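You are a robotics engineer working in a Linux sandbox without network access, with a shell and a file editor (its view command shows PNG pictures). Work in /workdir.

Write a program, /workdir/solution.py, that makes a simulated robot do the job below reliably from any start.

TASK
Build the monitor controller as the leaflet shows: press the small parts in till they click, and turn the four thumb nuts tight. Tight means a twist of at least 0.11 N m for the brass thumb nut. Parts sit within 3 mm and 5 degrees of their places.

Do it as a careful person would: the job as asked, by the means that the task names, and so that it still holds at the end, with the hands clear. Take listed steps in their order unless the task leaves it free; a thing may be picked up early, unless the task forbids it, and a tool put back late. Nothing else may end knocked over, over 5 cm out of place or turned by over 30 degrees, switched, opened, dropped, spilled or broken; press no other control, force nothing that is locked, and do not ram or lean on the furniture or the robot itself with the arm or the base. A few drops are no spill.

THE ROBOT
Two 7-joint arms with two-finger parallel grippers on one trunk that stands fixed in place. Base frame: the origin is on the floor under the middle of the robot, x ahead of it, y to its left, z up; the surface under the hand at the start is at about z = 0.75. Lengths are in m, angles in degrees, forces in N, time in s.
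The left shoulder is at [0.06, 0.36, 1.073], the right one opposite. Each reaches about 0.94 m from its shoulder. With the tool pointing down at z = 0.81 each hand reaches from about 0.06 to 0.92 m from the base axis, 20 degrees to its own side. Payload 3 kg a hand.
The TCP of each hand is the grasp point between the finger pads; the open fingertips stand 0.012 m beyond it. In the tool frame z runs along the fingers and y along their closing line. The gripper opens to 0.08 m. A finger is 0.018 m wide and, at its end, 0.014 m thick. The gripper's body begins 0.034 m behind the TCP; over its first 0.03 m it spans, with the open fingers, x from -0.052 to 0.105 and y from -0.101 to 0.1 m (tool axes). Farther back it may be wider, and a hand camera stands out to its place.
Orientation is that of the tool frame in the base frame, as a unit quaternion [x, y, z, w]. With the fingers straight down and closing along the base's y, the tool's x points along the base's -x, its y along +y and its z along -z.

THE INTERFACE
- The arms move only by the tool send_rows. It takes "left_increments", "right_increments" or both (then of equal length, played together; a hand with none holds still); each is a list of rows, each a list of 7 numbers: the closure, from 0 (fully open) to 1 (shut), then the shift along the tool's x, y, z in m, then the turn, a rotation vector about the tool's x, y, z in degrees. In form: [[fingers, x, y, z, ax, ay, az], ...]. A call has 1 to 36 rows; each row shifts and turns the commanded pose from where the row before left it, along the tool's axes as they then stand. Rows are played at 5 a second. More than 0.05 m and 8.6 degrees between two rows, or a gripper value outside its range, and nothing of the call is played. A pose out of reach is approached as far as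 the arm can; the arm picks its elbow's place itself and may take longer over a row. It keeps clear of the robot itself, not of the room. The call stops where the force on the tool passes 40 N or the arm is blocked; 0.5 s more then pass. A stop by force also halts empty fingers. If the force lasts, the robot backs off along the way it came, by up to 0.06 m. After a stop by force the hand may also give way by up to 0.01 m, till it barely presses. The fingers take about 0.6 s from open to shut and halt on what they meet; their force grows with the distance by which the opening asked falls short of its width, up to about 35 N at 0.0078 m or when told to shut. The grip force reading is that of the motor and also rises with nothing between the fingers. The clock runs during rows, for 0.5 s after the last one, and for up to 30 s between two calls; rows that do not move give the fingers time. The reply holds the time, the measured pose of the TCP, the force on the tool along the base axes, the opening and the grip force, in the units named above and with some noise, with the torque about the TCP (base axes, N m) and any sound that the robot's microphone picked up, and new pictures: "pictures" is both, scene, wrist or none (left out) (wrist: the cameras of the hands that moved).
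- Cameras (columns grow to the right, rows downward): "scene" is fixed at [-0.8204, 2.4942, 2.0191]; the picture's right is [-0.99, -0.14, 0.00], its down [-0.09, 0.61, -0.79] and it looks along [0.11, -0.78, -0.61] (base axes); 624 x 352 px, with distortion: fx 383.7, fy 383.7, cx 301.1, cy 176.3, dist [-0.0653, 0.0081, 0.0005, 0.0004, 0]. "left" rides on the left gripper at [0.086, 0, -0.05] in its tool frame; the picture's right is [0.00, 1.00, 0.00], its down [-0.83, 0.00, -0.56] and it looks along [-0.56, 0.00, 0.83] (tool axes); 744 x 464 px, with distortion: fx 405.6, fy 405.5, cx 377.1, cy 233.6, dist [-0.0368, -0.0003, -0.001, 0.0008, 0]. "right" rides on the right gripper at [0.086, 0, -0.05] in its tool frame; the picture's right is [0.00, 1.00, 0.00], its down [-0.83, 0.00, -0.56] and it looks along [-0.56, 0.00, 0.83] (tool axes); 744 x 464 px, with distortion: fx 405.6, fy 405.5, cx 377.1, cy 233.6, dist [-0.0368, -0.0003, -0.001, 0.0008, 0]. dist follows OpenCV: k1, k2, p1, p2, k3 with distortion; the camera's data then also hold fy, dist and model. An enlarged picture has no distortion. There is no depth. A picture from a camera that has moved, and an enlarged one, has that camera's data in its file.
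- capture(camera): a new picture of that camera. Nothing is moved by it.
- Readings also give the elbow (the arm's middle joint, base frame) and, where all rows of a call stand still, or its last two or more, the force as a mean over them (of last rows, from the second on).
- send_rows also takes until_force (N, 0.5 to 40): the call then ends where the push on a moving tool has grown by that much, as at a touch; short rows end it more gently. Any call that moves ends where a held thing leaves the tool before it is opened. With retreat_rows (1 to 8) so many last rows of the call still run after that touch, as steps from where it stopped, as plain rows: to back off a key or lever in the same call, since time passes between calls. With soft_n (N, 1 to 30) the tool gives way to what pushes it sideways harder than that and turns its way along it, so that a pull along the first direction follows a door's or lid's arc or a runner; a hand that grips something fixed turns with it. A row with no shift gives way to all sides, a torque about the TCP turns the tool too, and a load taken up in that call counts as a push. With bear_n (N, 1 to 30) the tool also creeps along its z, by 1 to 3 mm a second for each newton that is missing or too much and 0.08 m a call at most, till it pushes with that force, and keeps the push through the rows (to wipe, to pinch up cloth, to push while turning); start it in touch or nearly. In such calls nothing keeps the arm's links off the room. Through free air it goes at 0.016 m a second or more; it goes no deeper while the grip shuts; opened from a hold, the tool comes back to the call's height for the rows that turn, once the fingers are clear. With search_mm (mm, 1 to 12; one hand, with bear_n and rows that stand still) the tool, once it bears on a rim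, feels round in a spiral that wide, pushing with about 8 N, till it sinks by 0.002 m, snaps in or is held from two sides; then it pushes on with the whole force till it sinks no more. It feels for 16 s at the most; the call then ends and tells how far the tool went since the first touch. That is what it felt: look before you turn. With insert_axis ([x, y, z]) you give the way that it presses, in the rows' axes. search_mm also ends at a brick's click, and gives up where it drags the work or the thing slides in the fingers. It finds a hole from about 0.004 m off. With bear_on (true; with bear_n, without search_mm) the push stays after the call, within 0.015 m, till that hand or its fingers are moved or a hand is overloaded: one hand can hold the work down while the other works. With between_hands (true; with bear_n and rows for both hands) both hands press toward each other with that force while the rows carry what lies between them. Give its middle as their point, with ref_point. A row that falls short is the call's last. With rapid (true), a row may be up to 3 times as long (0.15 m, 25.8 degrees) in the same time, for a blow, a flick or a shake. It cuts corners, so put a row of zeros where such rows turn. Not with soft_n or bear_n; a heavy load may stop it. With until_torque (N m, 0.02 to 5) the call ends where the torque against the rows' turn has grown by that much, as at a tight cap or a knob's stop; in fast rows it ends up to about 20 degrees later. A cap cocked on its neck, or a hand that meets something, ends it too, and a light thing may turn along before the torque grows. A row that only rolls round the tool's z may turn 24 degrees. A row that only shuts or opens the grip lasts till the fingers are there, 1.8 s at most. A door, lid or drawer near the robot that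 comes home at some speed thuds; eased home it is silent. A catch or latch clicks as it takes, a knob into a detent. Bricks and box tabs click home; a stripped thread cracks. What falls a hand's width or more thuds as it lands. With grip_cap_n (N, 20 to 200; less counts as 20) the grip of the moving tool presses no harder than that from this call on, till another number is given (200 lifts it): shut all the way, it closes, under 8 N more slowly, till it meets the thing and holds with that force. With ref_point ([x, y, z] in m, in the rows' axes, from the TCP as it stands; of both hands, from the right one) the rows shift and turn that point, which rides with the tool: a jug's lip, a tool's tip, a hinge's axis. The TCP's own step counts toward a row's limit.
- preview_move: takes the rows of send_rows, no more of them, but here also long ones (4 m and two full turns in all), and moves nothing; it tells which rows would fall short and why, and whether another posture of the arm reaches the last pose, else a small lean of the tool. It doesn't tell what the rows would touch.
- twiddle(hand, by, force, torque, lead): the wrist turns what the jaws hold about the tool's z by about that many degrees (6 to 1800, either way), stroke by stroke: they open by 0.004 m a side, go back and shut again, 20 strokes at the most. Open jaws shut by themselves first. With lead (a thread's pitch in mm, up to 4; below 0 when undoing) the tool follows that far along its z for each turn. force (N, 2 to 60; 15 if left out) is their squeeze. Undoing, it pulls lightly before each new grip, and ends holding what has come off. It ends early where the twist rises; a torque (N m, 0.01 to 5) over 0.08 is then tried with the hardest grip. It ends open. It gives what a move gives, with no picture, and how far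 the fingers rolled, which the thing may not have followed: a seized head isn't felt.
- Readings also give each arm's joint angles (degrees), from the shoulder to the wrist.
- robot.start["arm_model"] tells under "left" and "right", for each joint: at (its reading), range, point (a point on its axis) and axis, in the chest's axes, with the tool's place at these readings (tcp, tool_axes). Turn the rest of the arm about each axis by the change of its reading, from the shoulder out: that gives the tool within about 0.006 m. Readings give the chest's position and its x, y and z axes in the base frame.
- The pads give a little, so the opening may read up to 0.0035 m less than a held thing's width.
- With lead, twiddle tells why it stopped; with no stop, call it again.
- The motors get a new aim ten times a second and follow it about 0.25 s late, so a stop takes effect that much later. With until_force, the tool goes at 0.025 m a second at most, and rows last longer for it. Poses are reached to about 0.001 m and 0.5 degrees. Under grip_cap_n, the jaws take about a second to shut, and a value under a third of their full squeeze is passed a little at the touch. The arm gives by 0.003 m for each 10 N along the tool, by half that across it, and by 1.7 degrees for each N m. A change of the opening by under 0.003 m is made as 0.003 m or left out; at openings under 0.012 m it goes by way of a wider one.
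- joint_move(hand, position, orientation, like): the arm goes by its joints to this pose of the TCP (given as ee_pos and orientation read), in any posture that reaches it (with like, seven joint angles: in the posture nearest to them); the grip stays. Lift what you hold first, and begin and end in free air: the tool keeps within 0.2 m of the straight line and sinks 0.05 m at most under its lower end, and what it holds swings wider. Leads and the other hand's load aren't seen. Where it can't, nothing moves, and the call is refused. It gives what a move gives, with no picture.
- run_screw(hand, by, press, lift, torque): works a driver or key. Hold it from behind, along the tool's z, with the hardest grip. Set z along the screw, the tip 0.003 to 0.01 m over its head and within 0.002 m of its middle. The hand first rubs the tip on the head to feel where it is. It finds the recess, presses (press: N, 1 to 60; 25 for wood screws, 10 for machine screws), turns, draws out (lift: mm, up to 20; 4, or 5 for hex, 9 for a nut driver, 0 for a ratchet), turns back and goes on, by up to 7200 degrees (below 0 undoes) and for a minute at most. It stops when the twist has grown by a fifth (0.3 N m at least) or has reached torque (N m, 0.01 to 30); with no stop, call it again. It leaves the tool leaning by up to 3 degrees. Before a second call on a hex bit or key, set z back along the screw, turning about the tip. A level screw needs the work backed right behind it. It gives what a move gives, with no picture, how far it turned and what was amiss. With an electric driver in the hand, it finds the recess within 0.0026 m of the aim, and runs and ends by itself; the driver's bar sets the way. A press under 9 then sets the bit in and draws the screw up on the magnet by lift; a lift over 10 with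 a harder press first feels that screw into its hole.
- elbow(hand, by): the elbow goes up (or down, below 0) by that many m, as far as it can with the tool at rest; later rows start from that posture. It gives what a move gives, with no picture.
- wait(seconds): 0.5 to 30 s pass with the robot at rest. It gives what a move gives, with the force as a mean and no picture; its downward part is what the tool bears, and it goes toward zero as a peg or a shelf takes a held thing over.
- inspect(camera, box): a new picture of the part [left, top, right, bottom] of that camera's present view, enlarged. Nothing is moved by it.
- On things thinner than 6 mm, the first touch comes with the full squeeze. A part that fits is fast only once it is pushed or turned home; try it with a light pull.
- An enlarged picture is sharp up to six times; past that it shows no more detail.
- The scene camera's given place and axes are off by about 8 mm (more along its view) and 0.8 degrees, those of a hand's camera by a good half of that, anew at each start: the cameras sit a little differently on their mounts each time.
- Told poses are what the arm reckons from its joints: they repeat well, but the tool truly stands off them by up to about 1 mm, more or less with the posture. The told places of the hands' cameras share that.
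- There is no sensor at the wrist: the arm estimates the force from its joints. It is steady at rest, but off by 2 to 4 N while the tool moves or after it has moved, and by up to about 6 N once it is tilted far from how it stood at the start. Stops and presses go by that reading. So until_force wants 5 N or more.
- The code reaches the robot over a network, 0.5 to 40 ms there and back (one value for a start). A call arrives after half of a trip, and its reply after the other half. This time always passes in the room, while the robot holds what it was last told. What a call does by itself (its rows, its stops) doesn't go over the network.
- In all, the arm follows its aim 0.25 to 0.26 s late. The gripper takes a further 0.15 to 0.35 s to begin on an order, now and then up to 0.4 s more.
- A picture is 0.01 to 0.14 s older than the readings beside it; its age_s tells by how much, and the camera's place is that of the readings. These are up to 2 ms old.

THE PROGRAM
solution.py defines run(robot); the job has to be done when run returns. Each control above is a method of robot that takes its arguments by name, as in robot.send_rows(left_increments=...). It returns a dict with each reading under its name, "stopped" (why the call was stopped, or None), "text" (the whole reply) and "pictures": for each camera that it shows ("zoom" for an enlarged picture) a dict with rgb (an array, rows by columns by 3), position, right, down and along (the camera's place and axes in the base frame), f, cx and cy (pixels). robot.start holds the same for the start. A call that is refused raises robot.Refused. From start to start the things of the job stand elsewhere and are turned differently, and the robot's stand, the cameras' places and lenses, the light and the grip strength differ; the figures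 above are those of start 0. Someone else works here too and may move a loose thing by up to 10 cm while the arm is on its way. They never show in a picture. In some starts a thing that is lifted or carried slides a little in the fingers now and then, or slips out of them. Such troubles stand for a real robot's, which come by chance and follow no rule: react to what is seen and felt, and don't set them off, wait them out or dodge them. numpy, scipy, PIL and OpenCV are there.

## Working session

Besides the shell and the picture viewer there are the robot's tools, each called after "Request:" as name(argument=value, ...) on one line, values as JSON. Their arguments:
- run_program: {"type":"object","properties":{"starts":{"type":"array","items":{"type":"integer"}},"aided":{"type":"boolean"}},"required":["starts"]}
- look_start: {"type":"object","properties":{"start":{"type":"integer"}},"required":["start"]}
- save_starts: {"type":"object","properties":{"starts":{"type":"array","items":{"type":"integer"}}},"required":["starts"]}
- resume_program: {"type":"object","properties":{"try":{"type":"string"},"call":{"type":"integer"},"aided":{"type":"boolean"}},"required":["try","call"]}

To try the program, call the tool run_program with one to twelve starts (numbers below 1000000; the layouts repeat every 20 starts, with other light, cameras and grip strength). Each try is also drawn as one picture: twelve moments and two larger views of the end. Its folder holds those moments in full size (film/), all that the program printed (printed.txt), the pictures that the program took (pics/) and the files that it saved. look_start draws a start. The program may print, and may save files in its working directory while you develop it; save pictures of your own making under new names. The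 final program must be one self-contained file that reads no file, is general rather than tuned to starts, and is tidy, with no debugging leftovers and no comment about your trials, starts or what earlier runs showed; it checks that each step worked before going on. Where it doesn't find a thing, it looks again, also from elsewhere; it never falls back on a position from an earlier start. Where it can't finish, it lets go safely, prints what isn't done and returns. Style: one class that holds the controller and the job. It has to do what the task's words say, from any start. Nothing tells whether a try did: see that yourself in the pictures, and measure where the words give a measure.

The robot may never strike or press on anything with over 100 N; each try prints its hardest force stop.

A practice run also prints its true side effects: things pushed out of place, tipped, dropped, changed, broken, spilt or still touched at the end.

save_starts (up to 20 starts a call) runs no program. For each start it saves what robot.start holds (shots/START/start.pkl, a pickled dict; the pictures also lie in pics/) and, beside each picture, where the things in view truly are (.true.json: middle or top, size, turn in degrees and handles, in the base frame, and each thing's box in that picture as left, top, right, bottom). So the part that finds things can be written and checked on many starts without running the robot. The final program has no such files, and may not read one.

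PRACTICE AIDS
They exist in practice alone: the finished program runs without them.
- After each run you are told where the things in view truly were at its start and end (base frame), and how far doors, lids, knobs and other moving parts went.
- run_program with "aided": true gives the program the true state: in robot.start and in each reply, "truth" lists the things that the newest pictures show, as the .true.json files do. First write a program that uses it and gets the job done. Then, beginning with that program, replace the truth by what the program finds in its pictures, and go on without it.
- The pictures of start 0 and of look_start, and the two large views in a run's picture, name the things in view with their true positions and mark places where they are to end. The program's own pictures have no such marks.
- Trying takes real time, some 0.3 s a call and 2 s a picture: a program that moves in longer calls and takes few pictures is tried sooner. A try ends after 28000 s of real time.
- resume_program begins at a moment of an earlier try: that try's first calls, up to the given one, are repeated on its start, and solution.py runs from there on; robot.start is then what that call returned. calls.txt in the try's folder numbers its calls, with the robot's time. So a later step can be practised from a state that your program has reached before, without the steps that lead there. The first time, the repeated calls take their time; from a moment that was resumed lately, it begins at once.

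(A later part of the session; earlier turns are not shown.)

Request:
run_program(starts=[101,103,104,105,107,110,112,114,117,119], aided=true)

```text
start 101: the program ran to its end; ended at 2898 s after 1673 calls; force stops 0; side effects: none; picture: runs/062_start101/film.png
truly, at the start (base frame, m): steel controller base middle [0.673, 0.005, 0.784], turned -160.0 degrees; green controller board middle [0.552, 0.199, 0.77], turned 29.0 degrees; white spacer middle [0.81, 0.375, 0.764], turned 125.0 degrees; white spacer middle [0.767, 0.442, 0.764], turned -54.0 degrees; white spacer middle [0.769, 0.117, 0.771], turned -109.0 degrees; white spacer middle [0.638, 0.117, 0.771], turned 130.0 degrees; clear cover middle [0.666, 0.26, 0.767], turned -90.0 degrees; black heat sink middle [0.492, 0.049, 0.766], turned 172.0 degrees; red firmware module middle [0.636, -0.135, 0.76], turned -121.0 degrees; blue audio module middle [0.758, -0.204, 0.76], turned 12.0 degrees; orange fuse middle [0.498, -0.129, 0.76], turned -53.0 degrees; yellow voltage jumper middle [0.769, -0.125, 0.761], turned 12.0 degrees; brass thumb nut middle [0.478, -0.02, 0.758], turned 91.0 degrees; brass thumb nut middle [0.51, -0.185, 0.763], turned 117.0 degrees; brass thumb nut middle [0.578, -0.145, 0.763], turned 117.0 degrees; brass thumb nut middle [0.656, -0.243, 0.763], turned 81.0 degrees
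truly, at the end (base frame, m): steel controller base middle [0.67, 0.008, 0.784], turned -159.0 degrees; green controller board middle [0.669, 0.008, 0.779], turned 21.0 degrees; white spacer middle [0.736, 0.011, 0.788], turned 178.0 degrees; white spacer middle [0.72, 0.051, 0.788], turned -153.0 degrees; white spacer middle [0.602, 0.005, 0.788], turned -91.0 degrees; white spacer middle [0.619, -0.035, 0.788], turned 121.0 degrees; clear cover middle [0.67, 0.008, 0.803], turned -158.0 degrees; black heat sink middle [0.657, 0.007, 0.784], turned -159.0 degrees; red firmware module middle [0.625, -0.005, 0.786], turned -158.0 degrees; blue audio module middle [0.687, 0.018, 0.786], turned -159.0 degrees; yellow voltage jumper middle [0.701, 0.043, 0.786], turned 22.0 degrees; brass thumb nut middle [0.603, 0.005, 0.811], turned -89.0 degrees; brass thumb nut middle [0.619, -0.036, 0.811], turned 105.0 degrees; brass thumb nut middle [0.675, -0.146, 0.763], turned -103.0 degrees; blue kit board middle [0.648, 0.045, 0.758], turned -90.0 degrees; leaflet middle [0.947, 0.038, 0.883], turned -89.0 degrees
67 Trouble with the board: dev drop
166 Trouble with the heat sink: dev drop
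267 Trouble with the blue module: dev drop
417 Trouble with the red module: dev drop
539 Trouble with the fuse: dev drop
669 Trouble with the jumper: dev drop
782 Trouble with the spacer: dev drop
907 Trouble with the spacer: dev drop
959 Trouble with the spacer: stopped in row 3 (left hand): the held thing left the tool; the commanded pose is now
1143 Trouble with the cover: dev drop
1235 Trouble with the nut: dev drop
1286 Trouble with the nut: dev drop
1337 Trouble with the nut: dev drop
1428 Trouble with the nut: dev drop
1471 Trouble with the nut: the nut has moved
1522 Trouble with the nut: dev drop
1569 Trouble with the nut: the fingers meet something on their way to the nut
1673 END built 13 of 15 sim 2897.7 real 3920

start 103: the program ran to its end; ended at 2525 s after 1551 calls; force stops 0; side effects: none; picture: runs/062_start103/film.png
truly, at the start (base frame, m): steel controller base middle [0.592, 0.122, 0.784], turned 126.0 degrees; green controller board middle [0.534, 0.33, 0.771], turned -17.0 degrees; white spacer middle [0.654, 0.455, 0.764], turned 127.0 degrees; white spacer middle [0.736, 0.484, 0.764], turned 59.0 degrees; white spacer middle [0.661, -0.05, 0.771], turned 134.0 degrees; white spacer middle [0.734, 0.214, 0.771], turned 21.0 degrees; clear cover middle [0.657, 0.308, 0.767], turned -89.0 degrees; black heat sink middle [0.489, -0.059, 0.766], turned -131.0 degrees; red firmware module middle [0.586, -0.154, 0.76], turned 7.0 degrees; blue audio module middle [0.614, -0.191, 0.76], turned -83.0 degrees; orange fuse middle [0.813, 0.041, 0.756], turned -102.0 degrees; yellow voltage jumper middle [0.696, -0.148, 0.761], turned 81.0 degrees; brass thumb nut middle [0.797, 0.125, 0.763], turned -176.0 degrees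; brass thumb nut middle [0.579, -0.081, 0.763], turned 59.0 degrees; brass thumb nut middle [0.76, -0.152, 0.763], turned -114.0 degrees; brass thumb nut middle [0.664, -0.135, 0.763], turned -106.0 degrees
truly, at the end (base frame, m): steel controller base middle [0.592, 0.124, 0.784], turned 127.0 degrees; green controller board middle [0.592, 0.123, 0.779], turned -53.0 degrees; white spacer middle [0.571, 0.187, 0.788], turned 74.0 degrees; white spacer middle [0.612, 0.061, 0.788], turned -6.0 degrees; white spacer middle [0.536, 0.16, 0.816], turned -152.0 degrees; white spacer middle [0.537, 0.161, 0.788], turned 53.0 degrees; clear cover middle [0.658, 0.308, 0.767], turned -90.0 degrees; orange fuse middle [0.628, 0.083, 0.785], turned -52.0 degrees; brass thumb nut middle [0.797, 0.125, 0.763], turned -176.0 degrees; brass thumb nut middle [0.76, -0.152, 0.763], turned -114.0 degrees; brass thumb nut middle [0.664, -0.135, 0.763], turned -106.0 degrees; blue kit board middle [0.643, 0.092, 0.758], turned -89.0 degrees; yellow cloth middle [0.904, 0.522, 0.772], its own corners [[0.794, 0.491, 0.751], [0.917, 0.486, 0.751], [0.948, 0.603, 0.751], [0.875, 0.468, 0.772]], 18% lying open
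61 Trouble with the board: dev drop
162 Trouble with the heat sink: dev drop
212 Trouble with the heat sink: stopped in row 4 (left hand): the held thing left the tool; the commanded pose is 
371 Trouble with the blue module: dev drop
520 Trouble with the red module: dev drop
675 Trouble with the fuse: the fuse isn't where it was seen
728 Trouble with the fuse: dev drop
842 Trouble with the jumper: dev drop
996 Trouble with the spacer: dev drop
1131 Trouble with the spacer: dev drop
1216 Trouble with the spacer: the spacer isn't where it was seen
1253 Trouble with the spacer: the spacer isn't where it was seen
1294 Trouble with the spacer: the spacer isn't where it was seen
1331 Trouble with the spacer: the spacer isn't where it was seen
1368 Trouble with the spacer: the spacer isn't where it was seen
1401 Trouble with the spacer: the spacer isn't where it was seen
1437 Trouble with the spacer: the spacer isn't where it was seen
1472 Trouble with the spacer: the spacer isn't where it was seen
1509 Trouble with the spacer: the spacer isn't where it was seen
1546 Trouble with the spacer: the spacer isn't where it was seen
1551 Not built in: spacer, cover, nut, nut, nut, nut
1551 END built 9 of 15 sim 2525.1 real 3647

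start 104: the program ran to its end; ended at 1818 s after 1023 calls; force stops 0; side effects: ct jumper on the floor; picture: runs/062_start104/film.png
truly, at the start (base frame, m): steel controller base middle [0.698, -0.055, 0.784], turned -90.0 degrees; green controller board middle [0.564, 0.036, 0.764], turned -68.0 degrees; white spacer middle [0.784, 0.312, 0.764], turned 116.0 degrees; white spacer middle [0.717, 0.338, 0.764], turned 157.0 degrees; white spacer middle [0.871, 0.115, 0.764], turned -6.0 degrees; white spacer middle [0.781, -0.092, 0.771], turned 37.0 degrees; clear cover middle [0.716, 0.16, 0.767], turned -90.0 degrees; black heat sink middle [0.865, -0.247, 0.763], turned 3.0 degrees; red firmware module middle [0.788, -0.274, 0.76], turned -24.0 degrees; blue audio module middle [0.662, -0.367, 0.76], turned 106.0 degrees; orange fuse middle [0.763, -0.131, 0.76], turned -98.0 degrees; yellow voltage jumper middle [0.642, -0.275, 0.761], turned -34.0 degrees; brass thumb nut middle [0.828, -0.123, 0.763], turned -13.0 degrees; brass thumb nut middle [0.728, -0.339, 0.763], turned -104.0 degrees; brass thumb nut middle [0.641, -0.233, 0.763], turned -10.0 degrees; brass thumb nut middle [0.816, -0.323, 0.763], turned -38.0 degrees
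truly, at the end (base frame, m): steel controller base middle [0.697, -0.055, 0.784], turned -90.0 degrees; green controller board middle [0.696, -0.056, 0.779], turned -90.0 degrees; white spacer middle [0.784, 0.312, 0.764], turned 116.0 degrees; white spacer middle [0.717, 0.338, 0.764], turned 157.0 degrees; white spacer middle [0.871, 0.115, 0.764], turned -6.0 degrees; white spacer middle [0.781, -0.092, 0.771], turned 37.0 degrees; clear cover middle [0.716, 0.16, 0.767], turned -90.0 degrees; black heat sink middle [0.699, -0.044, 0.784], turned 90.0 degrees; red firmware module middle [0.7, -0.01, 0.786], turned 90.0 degrees; blue audio module middle [0.699, -0.076, 0.786], turned 90.0 degrees; orange fuse middle [0.7, -0.11, 0.784], turned -90.0 degrees; brass thumb nut middle [0.828, -0.123, 0.763], turned -13.0 degrees; brass thumb nut middle [0.728, -0.339, 0.763], turned -104.0 degrees; brass thumb nut middle [0.641, -0.234, 0.763], turned -17.0 degrees; brass thumb nut middle [0.816, -0.323, 0.763], turned -38.0 degrees; blue kit board middle [0.698, -0.055, 0.758], turned -90.0 degrees
67 Trouble with the board: dev drop
156 Trouble with the heat sink: the heat sink has moved
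203 Trouble with the heat sink: stopped in row 3 (right hand): the held thing left the tool; the commanded pose is
259 Trouble with the heat sink: dev drop
336 Trouble with the blue module: dev drop
485 Trouble with the red module: dev drop
601 Trouble with the fuse: dev drop
754 Trouble with the jumper: dev drop
808 Trouble with the jumper: stopped in row 7 (left hand): the held thing left the tool; the commanded pose is now
846 Trouble with the jumper: the jumper isn't where it was seen
873 Trouble with the jumper: no jumper is to be seen
895 Trouble with the jumper: no jumper is to be seen
924 Trouble with the jumper: the jumper isn't where it was seen
949 Trouble with the jumper: no jumper is to be seen
974 Trouble with the jumper: no jumper is to be seen
996 Trouble with the jumper: no jumper is to be seen
1021 Trouble with the jumper: no jumper is to be seen
1023 Not built in: jumper, spacer, spacer, spacer, spacer, cover, nut, nut, nut, nut
1023 END built 5 of 15 sim 1817.7 real 3373

start 105: the program ran to its end; ended at 1253 s after 785 calls; force stops 0; side effects: ct fuse on the floor; picture: runs/062_start105/film.png
truly, at the start (base frame, m): steel controller base middle [0.569, 0.055, 0.784], turned 47.0 degrees; green controller board middle [0.513, 0.26, 0.772], turned -90.0 degrees; white spacer middle [0.66, 0.406, 0.764], turned 140.0 degrees; white spacer middle [0.666, 0.326, 0.771], turned 144.0 degrees; white spacer middle [0.552, -0.062, 0.771], turned 157.0 degrees; white spacer middle [0.703, 0.158, 0.771], turned -76.0 degrees; clear cover middle [0.616, 0.26, 0.767], turned -90.0 degrees; black heat sink middle [0.729, 0.105, 0.766], turned -168.0 degrees; red firmware module middle [0.559, -0.221, 0.76], turned -41.0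 degrees; blue audio module middle [0.545, -0.114, 0.76], turned 56.0 degrees; yellow voltage jumper middle [0.703, -0.228, 0.761], turned -75.0 degrees; brass thumb nut middle [0.713, -0.082, 0.763], turned -136.0 degrees; brass thumb nut middle [0.733, -0.179, 0.763], turned -45.0 degrees; brass thumb nut middle [0.735, -0.23, 0.763], turned -113.0 degrees; brass thumb nut middle [0.634, -0.178, 0.763], turned -168.0 degrees; blue kit board middle [0.598, 0.045, 0.758], turned -90.0 degrees
truly, at the end (base frame, m): steel controller base middle [0.569, 0.056, 0.784], turned 47.0 degrees; green controller board middle [0.569, 0.057, 0.779], turned -133.0 degrees; white spacer middle [0.66, 0.406, 0.764], turned 140.0 degrees; white spacer middle [0.666, 0.326, 0.771], turned 144.0 degrees; white spacer middle [0.552, -0.062, 0.771], turned 157.0 degrees; white spacer middle [0.703, 0.158, 0.771], turned -76.0 degrees; clear cover middle [0.616, 0.26, 0.767], turned -90.0 degrees; black heat sink middle [0.58, 0.064, 0.784], turned -133.0 degrees; red firmware module middle [0.604, 0.088, 0.786], turned 47.0 degrees; blue audio module middle [0.558, 0.04, 0.786], turned -133.0 degrees; orange fuse middle [0.284, -0.178, 0.009], turned -21.0 degrees; yellow voltage jumper middle [0.703, -0.228, 0.761], turned -75.0 degrees; brass thumb nut middle [0.713, -0.082, 0.763], turned -136.0 degrees; brass thumb nut middle [0.733, -0.179, 0.763], turned -45.0 degrees; brass thumb nut middle [0.735, -0.23, 0.763], turned -113.0 degrees; brass thumb nut middle [0.634, -0.178, 0.763], turned -168.0 degrees
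98 Trouble with the heat sink: dev drop
214 Trouble with the blue module: dev drop
317 Trouble with the red module: the red module has moved
401 Trouble with the red module: dev drop
523 Trouble with the fuse: dev drop
554 Trouble with the fuse: no fuse is to be seen
578 Trouble with the fuse: no fuse is to be seen
612 Trouble with the fuse: the fuse isn't where it was seen
647 Trouble with the fuse: the fuse isn't where it was seen
682 Trouble with the fuse: the fuse isn't where it was seen
709 Trouble with the fuse: no fuse is to be seen
734 Trouble with the fuse: no fuse is to be seen
758 Trouble with the fuse: no fuse is to be seen
782 Trouble with the fuse: no fuse is to be seen
785 Not built in: fuse, jumper, spacer, spacer, spacer, spacer, cover, nut, nut, nut, nut
 785 END built 4 of 15 sim 1252.9 real 1753

start 107: the program ran to its end; ended at 2664 s after 1611 calls; force stops 1, the hardest at 40 N; side effects: none; picture: runs/062_start107/film.png
truly, at the start (base frame, m): steel controller base middle [0.599, -0.001, 0.784], turned -90.0 degrees; green controller board middle [0.481, 0.002, 0.764], turned -115.0 degrees; white spacer middle [0.619, 0.417, 0.764], turned -129.0 degrees; white spacer middle [0.566, 0.427, 0.764], turned -112.0 degrees; white spacer middle [0.746, 0.258, 0.771], turned 70.0 degrees; white spacer middle [0.658, 0.138, 0.771], turned 43.0 degrees; clear cover middle [0.616, 0.26, 0.767], turned -90.0 degrees; blue audio module middle [0.626, -0.124, 0.76], turned 161.0 degrees; orange fuse middle [0.731, 0.042, 0.76], turned 44.0 degrees; brass thumb nut middle [0.755, -0.154, 0.763], turned 131.0 degrees; brass thumb nut middle [0.535, -0.199, 0.763], turned 12.0 degrees; brass thumb nut middle [0.643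, -0.195, 0.763], turned -15.0 degrees; brass thumb nut middle [0.69, -0.266, 0.763], turned -117.0 degrees; blue kit board middle [0.598, 0.045, 0.758], turned -90.0 degrees; yellow cloth middle [0.854, 0.472, 0.772], its own corners [[0.744, 0.441, 0.751], [0.867, 0.436, 0.751], [0.898, 0.553, 0.751], [0.825, 0.418, 0.772]], 18% lying open
truly, at the end (base frame, m): steel controller base middle [0.589, 0.012, 0.784], turned -87.0 degrees; green controller board middle [0.589, 0.011, 0.779], turned -87.0 degrees; white spacer middle [0.608, 0.075, 0.788], turned 164.0 degrees; white spacer middle [0.613, -0.05, 0.788], turned -129.0 degrees; white spacer middle [0.564, 0.073, 0.788], turned 44.0 degrees; white spacer middle [0.57, -0.052, 0.788], turned -108.0 degrees; clear cover middle [0.588, 0.012, 0.803], turned -87.0 degrees; black heat sink middle [0.592, 0.023, 0.784], turned 93.0 degrees; red firmware module middle [0.591, 0.057, 0.787], turned 93.0 degrees; orange fuse middle [0.596, -0.043, 0.784], turned -87.0 degrees; brass thumb nut middle [0.608, 0.076, 0.811], turned 124.0 degrees; brass thumb nut middle [0.64, -0.123, 0.763], turned -58.0 degrees; blue kit board middle [0.598, 0.045, 0.758], turned -90.0 degrees; leaflet middle [0.89, 0.04, 0.883], turned -90.0 degrees
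106 Trouble with the board: dev drop
202 Trouble with the heat sink: dev drop
314 Trouble with the blue module: dev drop
499 Trouble with the red module: dev drop
660 Trouble with the fuse: dev drop
846 Trouble with the jumper: dev drop
1004 Trouble with the spacer: dev drop
1133 Trouble with the spacer: dev drop
1319 Trouble with the nut: stopped in row 6 (right hand): the held thing left the tool; the commanded pose is now t
1366 Trouble with the nut: dev drop
1413 Trouble with the nut: dev drop
1466 Trouble with the nut: dev drop
1552 Trouble with the nut: dev drop
1611 END built 13 of 15 sim 2664.3 real 3391

start 110: the program ran to its end; ended at 2503 s after 1492 calls; force stops 0; side effects: none; picture: runs/062_start110/film.png
truly, at the start (base frame, m): steel controller base middle [0.642, 0.127, 0.784], turned 32.0 degrees; green controller board middle [0.579, 0.312, 0.77], turned -89.0 degrees; white spacer middle [0.664, 0.322, 0.771], turned -130.0 degrees; white spacer middle [0.718, 0.451, 0.764], turned -145.0 degrees; white spacer middle [0.872, 0.203, 0.756], turned 90.0 degrees; white spacer middle [0.773, 0.114, 0.771], turned 32.0 degrees; clear cover middle [0.716, 0.31, 0.767], turned -90.0 degrees; black heat sink middle [0.515, -0.101, 0.759], turned 68.0 degrees; red firmware module middle [0.696, -0.068, 0.76], turned -120.0 degrees; blue audio module middle [0.784, -0.091, 0.76], turned -6.0 degrees; orange fuse middle [0.823, 0.095, 0.76], turned 94.0 degrees; yellow voltage jumper middle [0.813, -0.112, 0.761], turned 141.0 degrees; brass thumb nut middle [0.843, 0.059, 0.763], turned 111.0 degrees; brass thumb nut middle [0.644, -0.108, 0.763], turned 53.0 degrees; brass thumb nut middle [0.759, -0.174, 0.763],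 turned 85.0 degrees; brass thumb nut middle [0.665, -0.218, 0.763], turned -9.0 degrees
truly, at the end (base frame, m): steel controller base middle [0.637, 0.12, 0.784], turned 46.0 degrees; green controller board middle [0.574, -0.006, 0.772], turned -133.0 degrees; white spacer middle [0.71, 0.193, 0.763], turned -180.0 degrees; white spacer middle [0.506, 0.099, 0.756], turned -107.0 degrees; white spacer middle [0.547, -0.054, 0.774], turned 28.0 degrees; white spacer middle [0.714, 0.26, 0.767], turned -28.0 degrees; clear cover middle [0.62, 0.236, 0.759], turned 1.0 degrees; black heat sink middle [0.583, 0.0, 0.778], turned 47.0 degrees; red firmware module middle [0.607, 0.024, 0.783], turned 48.0 degrees; blue audio module middle [0.562, -0.023, 0.776], turned 47.0 degrees; orange fuse middle [0.54, -0.049, 0.77], turned -133.0 degrees; yellow voltage jumper middle [0.56, -0.051, 0.774], turned 47.0 degrees; brass thumb nut middle [0.843, 0.059, 0.763], turned 111.0 degrees; brass thumb nut middle [0.644, -0.108, 0.763], turned 53.0 degrees; brass thumb nut middle [0.759, -0.174, 0.763], turned 85.0 degrees; brass thumb nut middle [0.665, -0.218, 0.763], turned -9.0 degrees
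67 Trouble with the board: dev drop
141 Trouble with the heat sink: dev drop
261 Trouble with the blue module: dev drop
307 Trouble with the blue module: the blue module has moved
425 Trouble with the red module: dev drop
546 Trouble with the fuse: dev drop
716 Trouble with the jumper: dev drop
846 Trouble with the spacer: dev drop
968 Trouble with the spacer: dev drop
1154 Trouble with the cover: dev drop
1199 Trouble with the cover: the fingers shut to 0.0 mm on the cover
1235 Trouble with the cover: there is no way to grasp the cover
1279 Trouble with the cover: the fingers shut to 0.0 mm on the cover
1320 Trouble with the cover: there is no way to grasp the cover
1389 Trouble with the cover: the cover isn't where it was seen
1416 Trouble with the cover: no cover is to be seen
1440 Trouble with the cover: no cover is to be seen
1465 Trouble with the cover: no cover is to be seen
1489 Trouble with the cover: no cover is to be seen
1492 Not built in: cover, nut, nut, nut, nut
1492 END built 10 of 15 sim 2503.1 real 3680

start 112: the program ran to its end; ended at 3231 s after 1956 calls; force stops 0; side effects: none; picture: runs/062_start112/film.png
truly, at the start (base frame, m): steel controller base middle [0.713, 0.118, 0.784], turned -167.0 degrees; green controller board middle [0.53, 0.251, 0.769], turned -23.0 degrees; white spacer middle [0.621, 0.46, 0.764], turned 105.0 degrees; white spacer middle [0.784, 0.337, 0.771], turned 134.0 degrees; white spacer middle [0.495, 0.125, 0.771], turned 146.0 degrees; white spacer middle [0.633, 0.213, 0.771], turned 44.0 degrees; clear cover middle [0.666, 0.31, 0.767], turned -90.0 degrees; black heat sink middle [0.767, -0.046, 0.766], turned -166.0 degrees; red firmware module middle [0.588, -0.197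, 0.76], turned 154.0 degrees; blue audio module middle [0.727, -0.13, 0.76], turned 42.0 degrees; orange fuse middle [0.777, 0.198, 0.76], turned 169.0 degrees; yellow voltage jumper middle [0.758, -0.106, 0.761], turned -33.0 degrees; brass thumb nut middle [0.779, 0.009, 0.763], turned 155.0 degrees; brass thumb nut middle [0.657, -0.132, 0.763], turned -36.0 degrees; brass thumb nut middle [0.586, -0.15, 0.763], turned -34.0 degrees; brass thumb nut middle [0.654, -0.183, 0.763], turned -117.0 degrees
truly, at the end (base frame, m): steel controller base middle [0.709, 0.119, 0.784], turned -166.0 degrees; green controller board middle [0.708, 0.12, 0.779], turned 14.0 degrees; white spacer middle [0.765, 0.155, 0.788], turned -146.0 degrees; white spacer middle [0.776, 0.112, 0.788], turned 106.0 degrees; white spacer middle [0.653, 0.082, 0.788], turned 145.0 degrees; white spacer middle [0.643, 0.125, 0.788], turned 52.0 degrees; clear cover middle [0.709, 0.118, 0.803], turned 14.0 degrees; black heat sink middle [0.696, 0.12, 0.784], turned -166.0 degrees; red firmware module middle [0.663, 0.112, 0.786], turned 14.0 degrees; blue audio module middle [0.727, 0.127, 0.786], turned -166.0 degrees; orange fuse middle [0.76, 0.136, 0.784], turned -166.0 degrees; yellow voltage jumper middle [0.745, 0.15, 0.786], turned -166.0 degrees; brass thumb nut middle [0.643, 0.125, 0.811], turned -127.0 degrees; brass thumb nut middle [0.654, 0.082, 0.811], turned -112.0 degrees; blue kit board middle [0.648, 0.095, 0.758], turned -90.0 degrees; leaflet middle [0.943, 0.096, 0.883], turned -91.0 degrees
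60 Trouble with the board: dev drop
158 Trouble with the heat sink: stopped in row 4 (left hand): the held thing left the tool; the commanded pose is 
209 Trouble with the heat sink: dev drop
362 Trouble with the blue module: dev drop
523 Trouble with the red module: dev drop
595 Trouble with the red module: stopped in row 7 (right hand): the held thing left the tool; the commanded pose i
647 Trouble with the red module: stopped in row 6 (left hand): the held thing left the tool; the commanded pose is
793 Trouble with the fuse: dev drop
852 Trouble with the fuse: stopped in row 3 (right hand): the held thing left the tool; the commanded pose is now 
907 Trouble with the fuse: stopped in row 4 (left hand): the held thing left the tool; the commanded pose is now t
1074 Trouble with the jumper: dev drop
1153 Trouble with the jumper: stopped in row 3 (right hand): the held thing left the tool; the commanded pose is no
1286 Trouble with the spacer: dev drop
1384 Trouble with the spacer: dev drop
1468 Trouble with the spacer: stopped in row 3 (left hand): the held thing left the tool; the commanded pose is now
1589 Trouble with the nut: dev drop
1637 Trouble with the nut: dev drop
1687 Trouble with the nut: dev drop
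1787 Trouble with the nut: dev drop
1844 Trouble with the nut: dev drop
1956 END built 13 of 15 sim 3230.9 real 3960

start 114: the program ran to its end; ended at 2435 s after 1465 calls; force stops 0; side effects: none; picture: runs/062_start114/film.png
truly, at the start (base frame, m): steel controller base middle [0.621, 0.025, 0.784], turned 36.0 degrees; green controller board middle [0.446, 0.155, 0.764], turned 126.0 degrees; white spacer middle [0.539, 0.41, 0.764], turned 90.0 degrees; white spacer middle [0.47, 0.35, 0.771], turned -97.0 degrees; white spacer middle [0.688, 0.165, 0.771], turned 12.0 degrees; white spacer middle [0.58, 0.142, 0.771], turned 45.0 degrees; clear cover middle [0.566, 0.26, 0.767], turned -90.0 degrees; black heat sink middle [0.503, -0.1, 0.766], turned 38.0 degrees; red firmware module middle [0.666, -0.256, 0.76], turned 148.0 degrees; blue audio module middle [0.621, -0.205, 0.76], turned -37.0 degrees; yellow voltage jumper middle [0.571, -0.266, 0.761], turned -42.0 degrees; brass thumb nut middle [0.486, -0.033, 0.763], turned 121.0 degrees; brass thumb nut middle [0.687, -0.12, 0.763], turned 51.0 degrees; brass thumb nut middle [0.574, -0.119, 0.763], turned -55.0 degrees; blue kit board middle [0.548, 0.045, 0.758], turned -90.0 degrees; leaflet middle [0.84, 0.026, 0.883], turned -90.0 degrees
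truly, at the end (base frame, m): steel controller base middle [0.611, 0.036, 0.784], turned 33.0 degrees; green controller board middle [0.611, 0.036, 0.779], turned 33.0 degrees; white spacer middle [0.677, 0.051, 0.788], turned 62.0 degrees; white spacer middle [0.571, -0.017, 0.788], turned -143.0 degrees; white spacer middle [0.547, 0.02, 0.788], turned -9.0 degrees; white spacer middle [0.653, 0.088, 0.788], turned 117.0 degrees; clear cover middle [0.612, 0.035, 0.803], turned -147.0 degrees; black heat sink middle [0.599, 0.032, 0.784], turned 33.0 degrees; red firmware module middle [0.57, 0.014, 0.786], turned -147.0 degrees; brass thumb nut middle [0.486, -0.032, 0.763], turned 121.0 degrees; brass thumb nut middle [0.546, 0.02, 0.811], turned 74.0 degrees; brass thumb nut middle [0.574, -0.119, 0.763], turned -55.0 degrees; brass thumb nut middle [0.57, -0.017, 0.811], turned -155.0 degrees; blue kit board middle [0.548, 0.045, 0.758], turned -90.0 degrees; leaflet middle [0.84, 0.026, 0.883], turned -90.0 degrees; spares box lid flap middle [0.677, 0.095, 0.531], turned to 0.0 degrees (shut 90.0, open 0.0)
truly, parts that move: spares box lid flap turns from 90 (shut) to 0 (open) degrees: 0 at the start, 0 to 0 on the way, 0 at the end
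211 Trouble with the blue module: dev drop
337 Trouble with the red module: dev drop
468 Trouble with the fuse: dev drop
611 Trouble with the jumper: stopped in row 3 (left hand): the held thing left the tool; the commanded pose is now
669 Trouble with the jumper: dev drop
791 Trouble with the spacer: dev drop
916 Trouble with the spacer: dev drop
1137 Trouble with the nut: dev drop
1188 Trouble with the nut: dev drop
1238 Trouble with the nut: dev drop
1338 Trouble with the nut: dev drop
1391 Trouble with the nut: dev drop
1465 END built 13 of 15 sim 2434.4 real 3184

start 117: the program ran to its end; ended at 2584 s after 1507 calls; force stops 1, the hardest at 40 N; side effects: none; picture: runs/062_start117/film.png
truly, at the start (base frame, m): steel controller base middle [0.692, 0.013, 0.784], turned 92.0 degrees; green controller board middle [0.495, 0.066, 0.764], turned -98.0 degrees; white spacer middle [0.597, 0.336, 0.771], turned -117.0 degrees; white spacer middle [0.742, 0.276, 0.771], turned -89.0 degrees; white spacer middle [0.797, 0.225, 0.771], turned -97.0 degrees; white spacer middle [0.594, 0.162, 0.771], turned -165.0 degrees; clear cover middle [0.661, 0.253, 0.767], turned -89.0 degrees; black heat sink middle [0.804, 0.081, 0.766], turned -27.0 degrees; red firmware module middle [0.616, -0.138, 0.76], turned 127.0 degrees; blue audio module middle [0.518, -0.137, 0.76], turned -49.0 degrees; orange fuse middle [0.552, -0.055, 0.76], turned -27.0 degrees; yellow voltage jumper middle [0.605, -0.169, 0.761], turned -176.0 degrees; brass thumb nut middle [0.803, -0.064, 0.763], turned -115.0 degrees; brass thumb nut middle [0.608, -0.246, 0.763], turned -14.0 degrees; brass thumb nut middle [0.563, -0.216, 0.763], turned -42.0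 degrees; brass thumb nut middle [0.69, -0.187, 0.763], turned 14.0 degrees
truly, at the end (base frame, m): steel controller base middle [0.691, 0.013, 0.784], turned 92.0 degrees; green controller board middle [0.691, 0.014, 0.779], turned -87.0 degrees; white spacer middle [0.672, -0.051, 0.788], turned -67.0 degrees; white spacer middle [0.667, 0.075, 0.788], turned -100.0 degrees; white spacer middle [0.716, -0.049, 0.788], turned -119.0 degrees; white spacer middle [0.711, 0.077, 0.788], turned 154.0 degrees; clear cover middle [0.691, 0.014, 0.803], turned -88.0 degrees; black heat sink middle [0.694, 0.026, 0.784], turned -87.0 degrees; red firmware module middle [0.693, 0.06, 0.786], turned 93.0 degrees; blue audio module middle [0.695, -0.006, 0.786], turned 92.0 degrees; orange fuse middle [0.698, -0.04, 0.784], turned 93.0 degrees; yellow voltage jumper middle [0.714, -0.028, 0.786], turned 93.0 degrees; brass thumb nut middle [0.803, -0.064, 0.763], turned -115.0 degrees; brass thumb nut middle [0.666, 0.075, 0.811], turned 2.0 degrees; brass thumb nut middle [0.574, -0.188, 0.763], turned 53.0 degrees; brass thumb nut middle [0.71, 0.077, 0.811], turned 3.0 degrees
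102 Trouble with the heat sink: dev drop
204 Trouble with the blue module: dev drop
310 Trouble with the red module: the fingers shut to 0.0 mm on the red module
360 Trouble with the red module: the fingers shut to 0.0 mm on the red module
361 Trouble with the red module: stopped in row 1 (left hand): the force on the tool passed its limit at 40 N (the
446 Trouble with the red module: dev drop
575 Trouble with the fuse: dev drop
650 Trouble with the fuse: stopped in row 3 (right hand): the held thing left the tool; the commanded pose is now 
803 Trouble with the jumper: dev drop
922 Trouble with the spacer: dev drop
1048 Trouble with the spacer: dev drop
1167 Trouble with the cover: dev drop
1253 Trouble with the nut: dev drop
1301 Trouble with the nut: dev drop
1347 Trouble with the nut: dev drop
1447 Trouble with the nut: dev drop
1507 END built 13 of 15 sim 2584.2 real 3436

start 119: the program ran to its end; ended at 975 s after 596 calls; force stops 0; side effects: ct firmware on the floor; picture: runs/062_start119/film.png
truly, at the start (base frame, m): steel controller base middle [0.622, -0.029, 0.784], turned -126.0 degrees; green controller board middle [0.515, 0.184, 0.768], turned 111.0 degrees; white spacer middle [0.775, 0.217, 0.771], turned -170.0 degrees; white spacer middle [0.724, 0.229, 0.771], turned 93.0 degrees; white spacer middle [0.803, 0.073, 0.771], turned -32.0 degrees; white spacer middle [0.719, 0.084, 0.771], turned -179.0 degrees; clear cover middle [0.666, 0.21, 0.767], turned -90.0 degrees; black heat sink middle [0.737, -0.082, 0.766], turned 179.0 degrees; red firmware module middle [0.598, -0.312, 0.76], turned -128.0 degrees; blue audio module middle [0.762, -0.259, 0.76], turned 69.0 degrees; orange fuse middle [0.779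, -0.07, 0.76], turned 94.0 degrees; yellow voltage jumper middle [0.718, -0.166, 0.761], turned 64.0 degrees; brass thumb nut middle [0.478, -0.098, 0.756], turned 160.0 degrees; brass thumb nut middle [0.521, -0.22, 0.763], turned -51.0 degrees; brass thumb nut middle [0.639, -0.273, 0.763], turned -143.0 degrees; brass thumb nut middle [0.679, -0.284, 0.763], turned 140.0 degrees
truly, at the end (base frame, m): steel controller base middle [0.622, -0.029, 0.784], turned -126.0 degrees; green controller board middle [0.623, -0.028, 0.779], turned 54.0 degrees; white spacer middle [0.775, 0.217, 0.771], turned -170.0 degrees; white spacer middle [0.724, 0.229, 0.771], turned 93.0 degrees; white spacer middle [0.803, 0.073, 0.771], turned -32.0 degrees; white spacer middle [0.719, 0.084, 0.771], turned -179.0 degrees; clear cover middle [0.666, 0.21, 0.767], turned -90.0 degrees; black heat sink middle [0.613, -0.036, 0.784], turned -126.0 degrees; orange fuse middle [0.779, -0.07, 0.76], turned 94.0 degrees; yellow voltage jumper middle [0.718, -0.166, 0.761], turned 64.0 degrees; brass thumb nut middle [0.521, -0.22, 0.763], turned -51.0 degrees; brass thumb nut middle [0.639, -0.273, 0.763], turned -143.0 degrees; brass thumb nut middle [0.679, -0.284, 0.763], turned 140.0 degrees; yellow cloth middle [0.904, 0.422, 0.772], its own corners [[0.794, 0.391, 0.751], [0.917, 0.386, 0.751], [0.948, 0.503, 0.751], [0.875, 0.368, 0.772]], 18% lying open
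101 Trouble with the heat sink: dev drop
192 Trouble with the blue module: dev drop
318 Trouble with the red module: dev drop
348 Trouble with the red module: no red module is to be seen
374 Trouble with the red module: no red module is to be seen
412 Trouble with the red module: the red module isn't where it was seen
448 Trouble with the red module: the red module isn't where it was seen
475 Trouble with the red module: no red module is to be seen
499 Trouble with the red module: no red module is to be seen
522 Trouble with the red module: no red module is to be seen
554 Trouble with the red module: the red module isn't where it was seen
591 Trouble with the red module: the red module isn't where it was seen
596 Not built in: red module, fuse, jumper, spacer, spacer, spacer, spacer, cover, nut, nut, nut, nut
 596 END built 3 of 15 sim 974.9 real 1527
```

```bash
cd /workdir; for s in 104 105 119; do echo == $s; grep -n "DROP\|left the tool" -B4 runs/062_start$s/log.txt | tail -7 | cut -c1-190; grep " mat " runs/062_start$s/log.txt | cut -c1-60; done; echo; grep -n "DROP" -A14 runs/062_start103/log.txt | sed -n '/spacer/p' | cut -c1-230 | tail -24
```

```text
== 104
--
169- 790 take jumper left (571,7,772 y-119 lean7) cost 7.8 touch 35 room 3.2
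170- 801 take jumper 0.69 (573.8,12.4,762.7 y-29.2 t96.7) moved [-0.8, -0.5, 0.1] [0.0, -0.1, -0.0] truth[-0.5, 0.1, -0.5] y-29.0 t96
171- 804   held 9.9 of 10.5 miss [0.4, 0.0, -0.1]
172- 806 sight_load jumper 0.53 (573.9,12.0,787.8 y150.9 t97.2) moved [-0.1, 0.1, 0.1] [-0.1, 0.8, 0.2] truth[0.4, 0.4, -0.5] y-29.0 t96
173: 808 STOP send_rows stopped in row 7 (left hand): the held thing left the tool; the commanded pose is now the measured one
174: 808 !! Trouble with the jumper: stopped in row 7 (left hand): the held thing left the tool; the commanded pose is now the measured one
  31 mat (698.6,-55.4,757.0 y0.0 t0.0) leaflet (203.4,4.6,-6
== 105
95: 399 DROP red module (632.6,-30.7,887.2 y-165.5 t64.3)
--
121- 506 take fuse right (467,-85,770 y154 lean3) cost 10.2 touch 12 room 2.7
122- 512 take fuse 0.66 (467.8,-85.5,759.2 y-115.8 t87.3) moved [-0.3, 0.0, 0.0] [-0.1, -0.1, -0.2] truth[-0.3, -0.6, 0.4] y-116.0 t87
123- 515   held 18.1 of 18.9 miss [0.2, 0.0, 0.3]
124- 517 sight_load fuse 0.51 (467.6,-85.0,784.3 y-115.9 t89.6) moved [-0.2, -0.1, -0.1] [0.0, 2.0, -0.0] truth[-0.2, -0.0, 0.6] y-116.0 t87
125: 521 DROP fuse (469.2,-45.1,901.0 y-165.8 t33.1)
  32 mat (598.4,45.2,757.0 y-0.0 t0.0) leaflet (200.9,-10.3,
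== 119
50: 190 DROP blue module (750.9,-255.1,835.5 y-111.2 t90.9)
--
74- 296 take red module right (603,-316,770 y143 lean0) cost 7.5 touch 30 room 2.3
75- 305 take red module 0.51 (606.2,-318.5,760.1 y52.3 t90.1) moved [-0.3, 0.2, 0.0] [-0.0, -0.1, -0.4] truth[0.3, -0.1, -0.2] y-128.0 t90
76- 308   held 14.9 of 15.8 miss [0.0, 0.0, -0.1]
77- 310 sight_load red module 0.39 (606.4,-318.1,784.6 y52.4 t90.8) moved [-0.1, -0.0, -0.0] [0.0, 0.3, 0.0] truth[0.1, -0.5, 0.4] y-128.0 t90
78: 316 DROP red module (516.3,8.8,897.4 y14.5 t33.1)
  33 mat (648.0,-5.1,757.0 y0.1 t0.0) leaflet (190.4,-12.3,-

79- 404 stock 74 s (592.4,121.7,757.0 y-53.7 t0.0) cover[659,307,766]0.46 nut[665,-135,763]0.77 spacer[661,-51,771]0.77 spacer[734,214,771]0.76 nut[761,-152,763]0.71 nut[798,125,763]0.71 jumper[697,-148,761]0.70 nut[580,-81,762]0.
116- 550 stock 63 s (593.2,123.1,757.0 y-53.7 t0.0) cover[659,308,766]0.46 nut[665,-136,763]0.79 spacer[734,214,771]0.77 spacer[661,-51,771]0.76 nut[798,125,763]0.73 nut[761,-152,763]0.71 nut[580,-81,762]0.71 jumper[697,-148,761]0
162- 758 stock 30 s (592.8,121.8,757.0 y-53.5 t0.0) cover[659,307,766]0.46 spacer[734,214,771]0.78 nut[665,-136,762]0.77 nut[761,-152,763]0.75 spacer[661,-51,770]0.74 nut[798,125,763]0.72 nut[580,-81,762]0.70 jumper[696,-149,760]0
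191- 872 stock 25 s (592.1,122.1,757.0 y-53.6 t0.0) cover[659,308,766]0.48 spacer[734,214,771]0.77 nut[665,-135,762]0.73 nut[580,-81,762]0.73 nut[761,-151,762]0.71 nut[798,125,763]0.69 spacer[661,-50,771]0.67 spacer[654,456,764]0.
230: 994 DROP spacer (538.5,160.1,832.5 y-38.6 t0.4)
231- 996 !! Trouble with the spacer: dev drop
232-1026 stock 58 s (593.1,121.7,757.0 y-53.4 t0.0) cover[659,308,766]0.48 nut[665,-136,762]0.79 nut[761,-152,763]0.75 spacer[661,-51,771]0.74 nut[798,125,763]0.71 nut[580,-81,762]0.69 spacer[654,455,764]0.63 spacer[736,484,764]0.
233-1026 ===== spacer 7 sim 1584.3 real 2317
234-1032 study spacer 0.69 (660.5,-50.4,757.3 y-6.6 t0.2) moved [0.0, -0.0, 0.1] [0.0, -0.3, 0.1] truth[0.6, 0.4, -0.3] y134.0 t0
235-1032 take spacer left (660,-50,784 y-84 lean0) cost 4.7 touch 14 room 7.6
236-1042 take spacer 0.69 (660.8,-50.8,756.8 y-98.7 t0.2) moved [0.4, -0.3, 0.1] [-0.1, 0.1, -0.0] truth[0.2, 0.7, 0.2] y134.0 t0
238-1047 sight_load spacer 0.52 (660.9,-50.3,781.6 y-83.8 t0.4) moved [-0.4, -0.0, -0.4] [0.3, 0.3, 0.0] truth[0.0, 0.4, 0.4] y134.0 t1
240-1051 sight_load spacer 0.6 (547.5,223.5,847.0 y-8.5 t0.6) moved [0.0, 0.0, -0.1] [0.0, 0.2, -0.0] truth[-0.6, -0.4, 0.0] y-151.0 t0
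242-1055 sight_load spacer 0.51 (538.0,160.7,820.7 y-9.0 t0.3) moved [0.1, -0.0, -0.0] [0.0, 0.2, 0.0] truth[-1.1, 0.3, 0.3] y-151.0 t1
273:1129 DROP spacer (546.6,68.7,846.3 y-97.7 t0.3)
275-1131 !! Trouble with the spacer: dev drop
276-1160 stock 87 s (592.5,123.5,757.0 y-52.6 t0.0) cover[659,307,766]0.48 nut[665,-136,763]0.78 spacer[547,69,771]0.72 nut[798,125,763]0.70 nut[580,-81,762]0.70 nut[761,-152,763]0.69 spacer[462,-13,756]0.50
277-1160 ===== spacer 9 sim 1772.5 real 2567
278-1170 study spacer 0.58 (547.0,69.8,758.0 y-5.7 t0.3) moved [-0.0, 0.0, 0.0] [0.0, 0.0, -0.0] truth[0.1, -0.7, -1.0] y4.0 t0
279-1170 take spacer right (547,70,784 y92 lean0) cost 4.4 touch 14 room 7.7
280-1180 take spacer 0.77 (547.0,69.7,756.7 y-57.7 t0.4) moved [-0.0, -0.0, -0.0] [0.1, 0.1, -0.0] truth[0.1, -0.7, 0.3] y4.0 t0
282-1185 sight_load spacer 0.54 (547.3,68.8,781.5 y92.4 t0.6) moved [-0.0, -0.2, -0.1] [0.4, 0.5, 0.0] truth[-0.1, -0.8, 0.5] y4.0 t1
284-1189 sight_load spacer 0.51 (549.1,68.9,846.5 y82.5 t0.1) moved [0.0, 0.0, -0.0] [0.2, 0.2, 0.0] truth[-0.1, -0.9, 0.5] y-6.0 t0
286-1194 sight_load spacer 0.54 (613.4,60.4,821.0 y82.4 t0.2) moved [0.0, 0.0, 0.0] [0.0, 0.1, 0.0] truth[-0.3, -0.4, 1.0] y-6.0 t0
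```

```bash
cd /workdir && awk '$1>=1140 && $1<=1420' runs/062_start110/log.txt | cut -c1-200; echo; awk '$1>=290 && $1<=400' runs/062_start117/log.txt | cut -c1-250; echo; grep -B5 -A3 "STOP.*40 N" runs/062_start107/log.txt | cut -c1-220
```

```text
1143 take cover 0.38 (715.5,309.7,764.6 y90.1 t0.9) moved [-0.1, -0.2, -0.1] [0.0, -0.0, -0.2] truth[0.4, 0.3, 0.9] y-90.0 t0
1146   held 57.0 of 58.0 miss [0.1, 0.0, 0.4]
1148 sight_load cover 0.35 (714.9,309.4,789.1 y-89.7 t0.9) moved [-0.6, 0.1, 0.3] [-0.0, 0.0, 0.2] truth[0.1, 0.6, 0.4] y-90.0 t0
1148 insert left width 57.0
1152 DROP cover (619.1,231.1,842.6 y4.6 t0.1)
1154 !! Trouble with the cover: dev drop
1183 stock 34 s (641.3,126.9,757.0 y-148.1 t0.0) cover[619,231,761]0.45 nut[665,-218,763]0.78 nut[759,-175,763]0.76 nut[644,-108,763]0.71 nut[844,59,762]0.69
1183 ===== cover 11 sim 1887.8 real 2971
1192 study cover 0.43 (618.3,231.0,760.9 y4.3 t7.5) moved [-0.0, 0.0, 0.1] [0.0, 0.0, 0.0] truth[0.7, -0.2, 0.6] y4.0 t8
1192 take cover left (608,219,774 y-40 lean0) cost 6.7 touch 2 room 6.3
1196 take cover 0.39 (618.3,231.2,761.1 y4.2 t7.4) moved [-0.0, 0.2, -0.0] [0.0, -0.0, -0.1] truth[0.8, -0.4, 0.4] y4.0 t8
1199 !! Trouble with the cover: the fingers shut to 0.0 mm on the cover
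1226 stock 58 s (641.0,126.8,757.0 y-148.3 t0.0) cover[620,236,757]0.32 nut[665,-219,763]0.75 nut[644,-108,763]0.73 nut[759,-175,763]0.72 nut[844,58,762]0.71
1226 ===== cover 11 sim 1963.7 real 3096
1235 study cover 0.4 (618.5,236.3,757.3 y-179.4 t0.8) moved [-0.0, 0.0, 0.1] [0.0, 0.0, 0.0] truth[1.5, -0.3, 0.2] y1.0 t0
1235 !! Trouble with the cover: there is no way to grasp the cover
1261 stock 27 s (640.8,126.7,757.0 y-148.4 t0.0) cover[858,182,768]0.39 nut[644,-108,763]0.76 nut[759,-175,763]0.75 nut[665,-219,763]0.74 nut[844,58,762]0.68
1261 ===== cover 11 sim 2032.4 real 3178
1271 study cover 0.35 (858.5,181.6,766.8 y82.5 t19.7) moved [0.1, 0.1, -0.1] [-0.0, 0.0, 0.0] truth[-239.0, 54.3, -9.2] y1.0 t0
1271 take cover left (847,194,781 y-130 lean20) cost 7.9 touch 3 room 2.0
1276 take cover 0.25 (858.5,181.6,766.8 y82.5 t19.7) moved [-0.1, 0.0, -0.0] [0.0, 0.0, 0.0] truth[-239.0, 54.3, -9.2] y1.0 t0
1279 !! Trouble with the cover: the fingers shut to 0.0 mm on the cover
1309 stock 29 s (640.7,126.6,757.0 y-148.4 t0.0) cover[641,126,770]0.33 nut[644,-109,763]0.77 nut[665,-219,763]0.76 nut[759,-175,763]0.74 nut[844,58,762]0.72
1309 ===== cover 11 sim 2117.4 real 3271
1320 study cover 0.46 (643.2,128.7,767.7 y31.6 t4.8) moved [0.0, 0.1, -0.1] [-0.0, -0.0, 0.1] truth[-23.3, 107.3, -10.2] y1.0 t0
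1320 !! Trouble with the cover: there is no way to grasp the cover
1346 stock 29 s (640.7,126.7,757.0 y-148.3 t0.0) cover[638,125,771]0.31 nut[665,-219,763]0.73 nut[759,-175,763]0.72 nut[844,58,762]0.70 nut[644,-109,763]0.70
1346 ===== cover 11 sim 2194.7 real 3362
1355 study cover 0.39 (639.3,126.3,770.0 y31.2 t3.4) moved [0.0, 0.0, 0.1] [0.0, 0.0, -0.0] truth[-19.4, 109.7, -12.5] y1.0 t0
1355 take cover left (639,126,779 y-130 lean0) cost 6.7 touch 6 room 0.3
1362 take cover 0.41 (638.8,126.0,770.1 y31.8 t3.4) moved [-0.5, -0.3, 0.0] [0.0, 0.0, 0.6] truth[-18.9, 110.0, -12.6] y1.0 t0
1365   held 65.5 of 67.1 miss [-0.2, 0.0, -0.3]
1367 sight_load cover 0.33 (638.8,126.3,794.5 y31.5 t3.2) moved [0.6, -0.0, 0.0] [0.0, -0.0, -0.2] truth[-18.9, 109.8, -37.0] y1.0 t0
1367 sight_load cover 0.32 (638.5,125.8,793.3 y31.4 t3.3) moved [0.0, 0.0, 1.2] [0.0, -0.3, -0.2] truth[-18.5, 110.2, -35.8] y1.0 t0
1367 sight_load cover 0.39 (638.5,126.3,795.9 y32.7 t4.5) moved [0.5, -0.3, -1.3] [0.1, -2.4, -1.4] truth[-18.6, 109.7, -38.4] y1.0 t0
1373 feel set_down touch left [-0.2, -0.4, 2.6] F [-0.6, 0.8, 1.6] 
1375 set down (568,-11,800 y-130 lean0)
1389 study cover 0.22 (568.5,-10.7,764.2 y33.2 t4.4) moved [0.1, -0.0, 0.0] [0.0, -0.0, 0.0] truth[51.4, 246.7, -6.7] y1.0 t0
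1389 !! Trouble with the cover: the cover isn't where it was seen
1416 stock 31 s (575.9,-5.0,757.0 y-132.7 t0.0) nut[644,-108,763]0.75 nut[665,-219,763]0.75 nut[759,-175,763]0.74 nut[844,58,762]0.63
1416 ===== cover 11 sim 2317.1 real 3497
1416 !! Trouble with the cover: no cover is to be seen

 303 study red module 0.65 (607.3,-145.0,760.4 y-53.1 t90.7) moved [-0.1, -0.0, 0.1] [-0.2, 0.5, 0.0] truth[0.1, 0.5, -0.4] y127.0 t90
 303 take red module right (615,-137,773 y37 lean12) cost 5.9 touch 9 room 0.8
 307 take red module 0.68 (607.6,-145.0,760.3 y-53.2 t90.8) moved [0.4, -0.1, 0.0] [-0.0, 0.1, -0.1] truth[-0.3, 0.6, -0.2] y127.0 t90
 310 !! Trouble with the red module: the fingers shut to 0.0 mm on the red module
 341 stock 57 s (692.4,11.6,757.0 y-88.2 t0.0) cover[661,253,766]0.47 spacer[597,336,771]0.80 nut[608,-247,763]0.77 nut[563,-217,763]0.77 spacer[594,162,770]0.75 spacer[743,276,770]0.75 spacer[797,226,770]0.70 nut[690,-188,762]0.68 nut[804,-64,762]0.
 341 ===== red module 4 sim 518.7 real 939
 348 study red module 0.63 (612.7,-150.4,760.2 y-51.8 t90.8) moved [-0.0, -0.0, 0.0] [-0.3, 0.5, -0.1] truth[-0.2, -0.3, -0.2] y128.0 t90
 348 take red module left (620,-142,773 y-142 lean12) cost 7.4 touch 9 room 0.4
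 357 take red module 0.68 (612.3,-150.1,760.1 y-51.7 t90.7) moved [-0.3, 0.3, -0.1] [0.1, -0.1, 0.2] truth[0.2, -0.6, -0.1] y128.0 t90
 360 !! Trouble with the red module: the fingers shut to 0.0 mm on the red module
 361 STOP send_rows stopped in row 1 (left hand): the force on the tool passed its limit at 40 N (the readings are from after the stop); the commanded pose is now the measured one
 361 !! Trouble with the red module: stopped in row 1 (left hand): the force on the tool passed its limit at 40 N (the readings are from after the stop); the commanded pose is now the measured one
 391 stock 48 s (693.1,11.3,757.0 y-88.2 t0.0) cover[661,253,766]0.47 nut[609,-247,763]0.79 spacer[743,276,770]0.78 spacer[597,336,771]0.77 nut[690,-188,762]0.74 spacer[595,162,770]0.73 spacer[798,226,770]0.70 jumper[605,-169,761]0.65 nut[563,-217,76
 391 ===== red module 4 sim 607.9 real 1054
 399 study red module 0.67 (618.9,-158.7,760.4 y-56.5 t91.1) moved [-0.1, -0.0, 0.1] [-0.3, 0.7, -0.1] truth[0.1, 0.8, -0.3] y124.0 t90
 399 take red module right (630,-150,773 y80 lean40) cost 4.9 touch 7 room 2.2

 775 sight_load fuse 0.31 (595.7,-43.1,789.5 y-89.8 t0.1) moved [-0.0, -0.0, 0.0] [0.0, -0.0, -0.0] truth[0.3, -0.9, 0.1] y-90.0 t0
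 775 sight_load fuse 0.32 (595.7,-44.1,788.6 y-89.8 t1.2) moved [-1.1, 0.0, 1.1] [0.1, 1.1, -0.0] truth[0.3, 0.3, 1.1] y-90.0 t0
 776 sight_work board 0.53 (592.1,10.9,773.6 y-89.3 t0.0) moved [0.4, 0.4, -0.0] [0.0, 0.0, 0.3] truth[0.9, -0.9, 0.0] y-90.0 t0
 778 feel insert touch left [-0.5, -0.3, 7.1] F [1.0, 1.4, 2.1] h 5.1
 783 heard snap
 783 STOP send_rows stopped in row 7 (left hand): the force on the tool passed its limit at 40 N (the readings are from after the stop); the commanded pose is now the measured one
 784 push 32 0 calls 6 [0.8, 1.2, 3.1] (596,-36,800 y-89 lean8) h 0.4
 785   in (596,-37,800 y-89 lean8) True
 786 ===== jumper 6 sim 1184.4 real 1549
```

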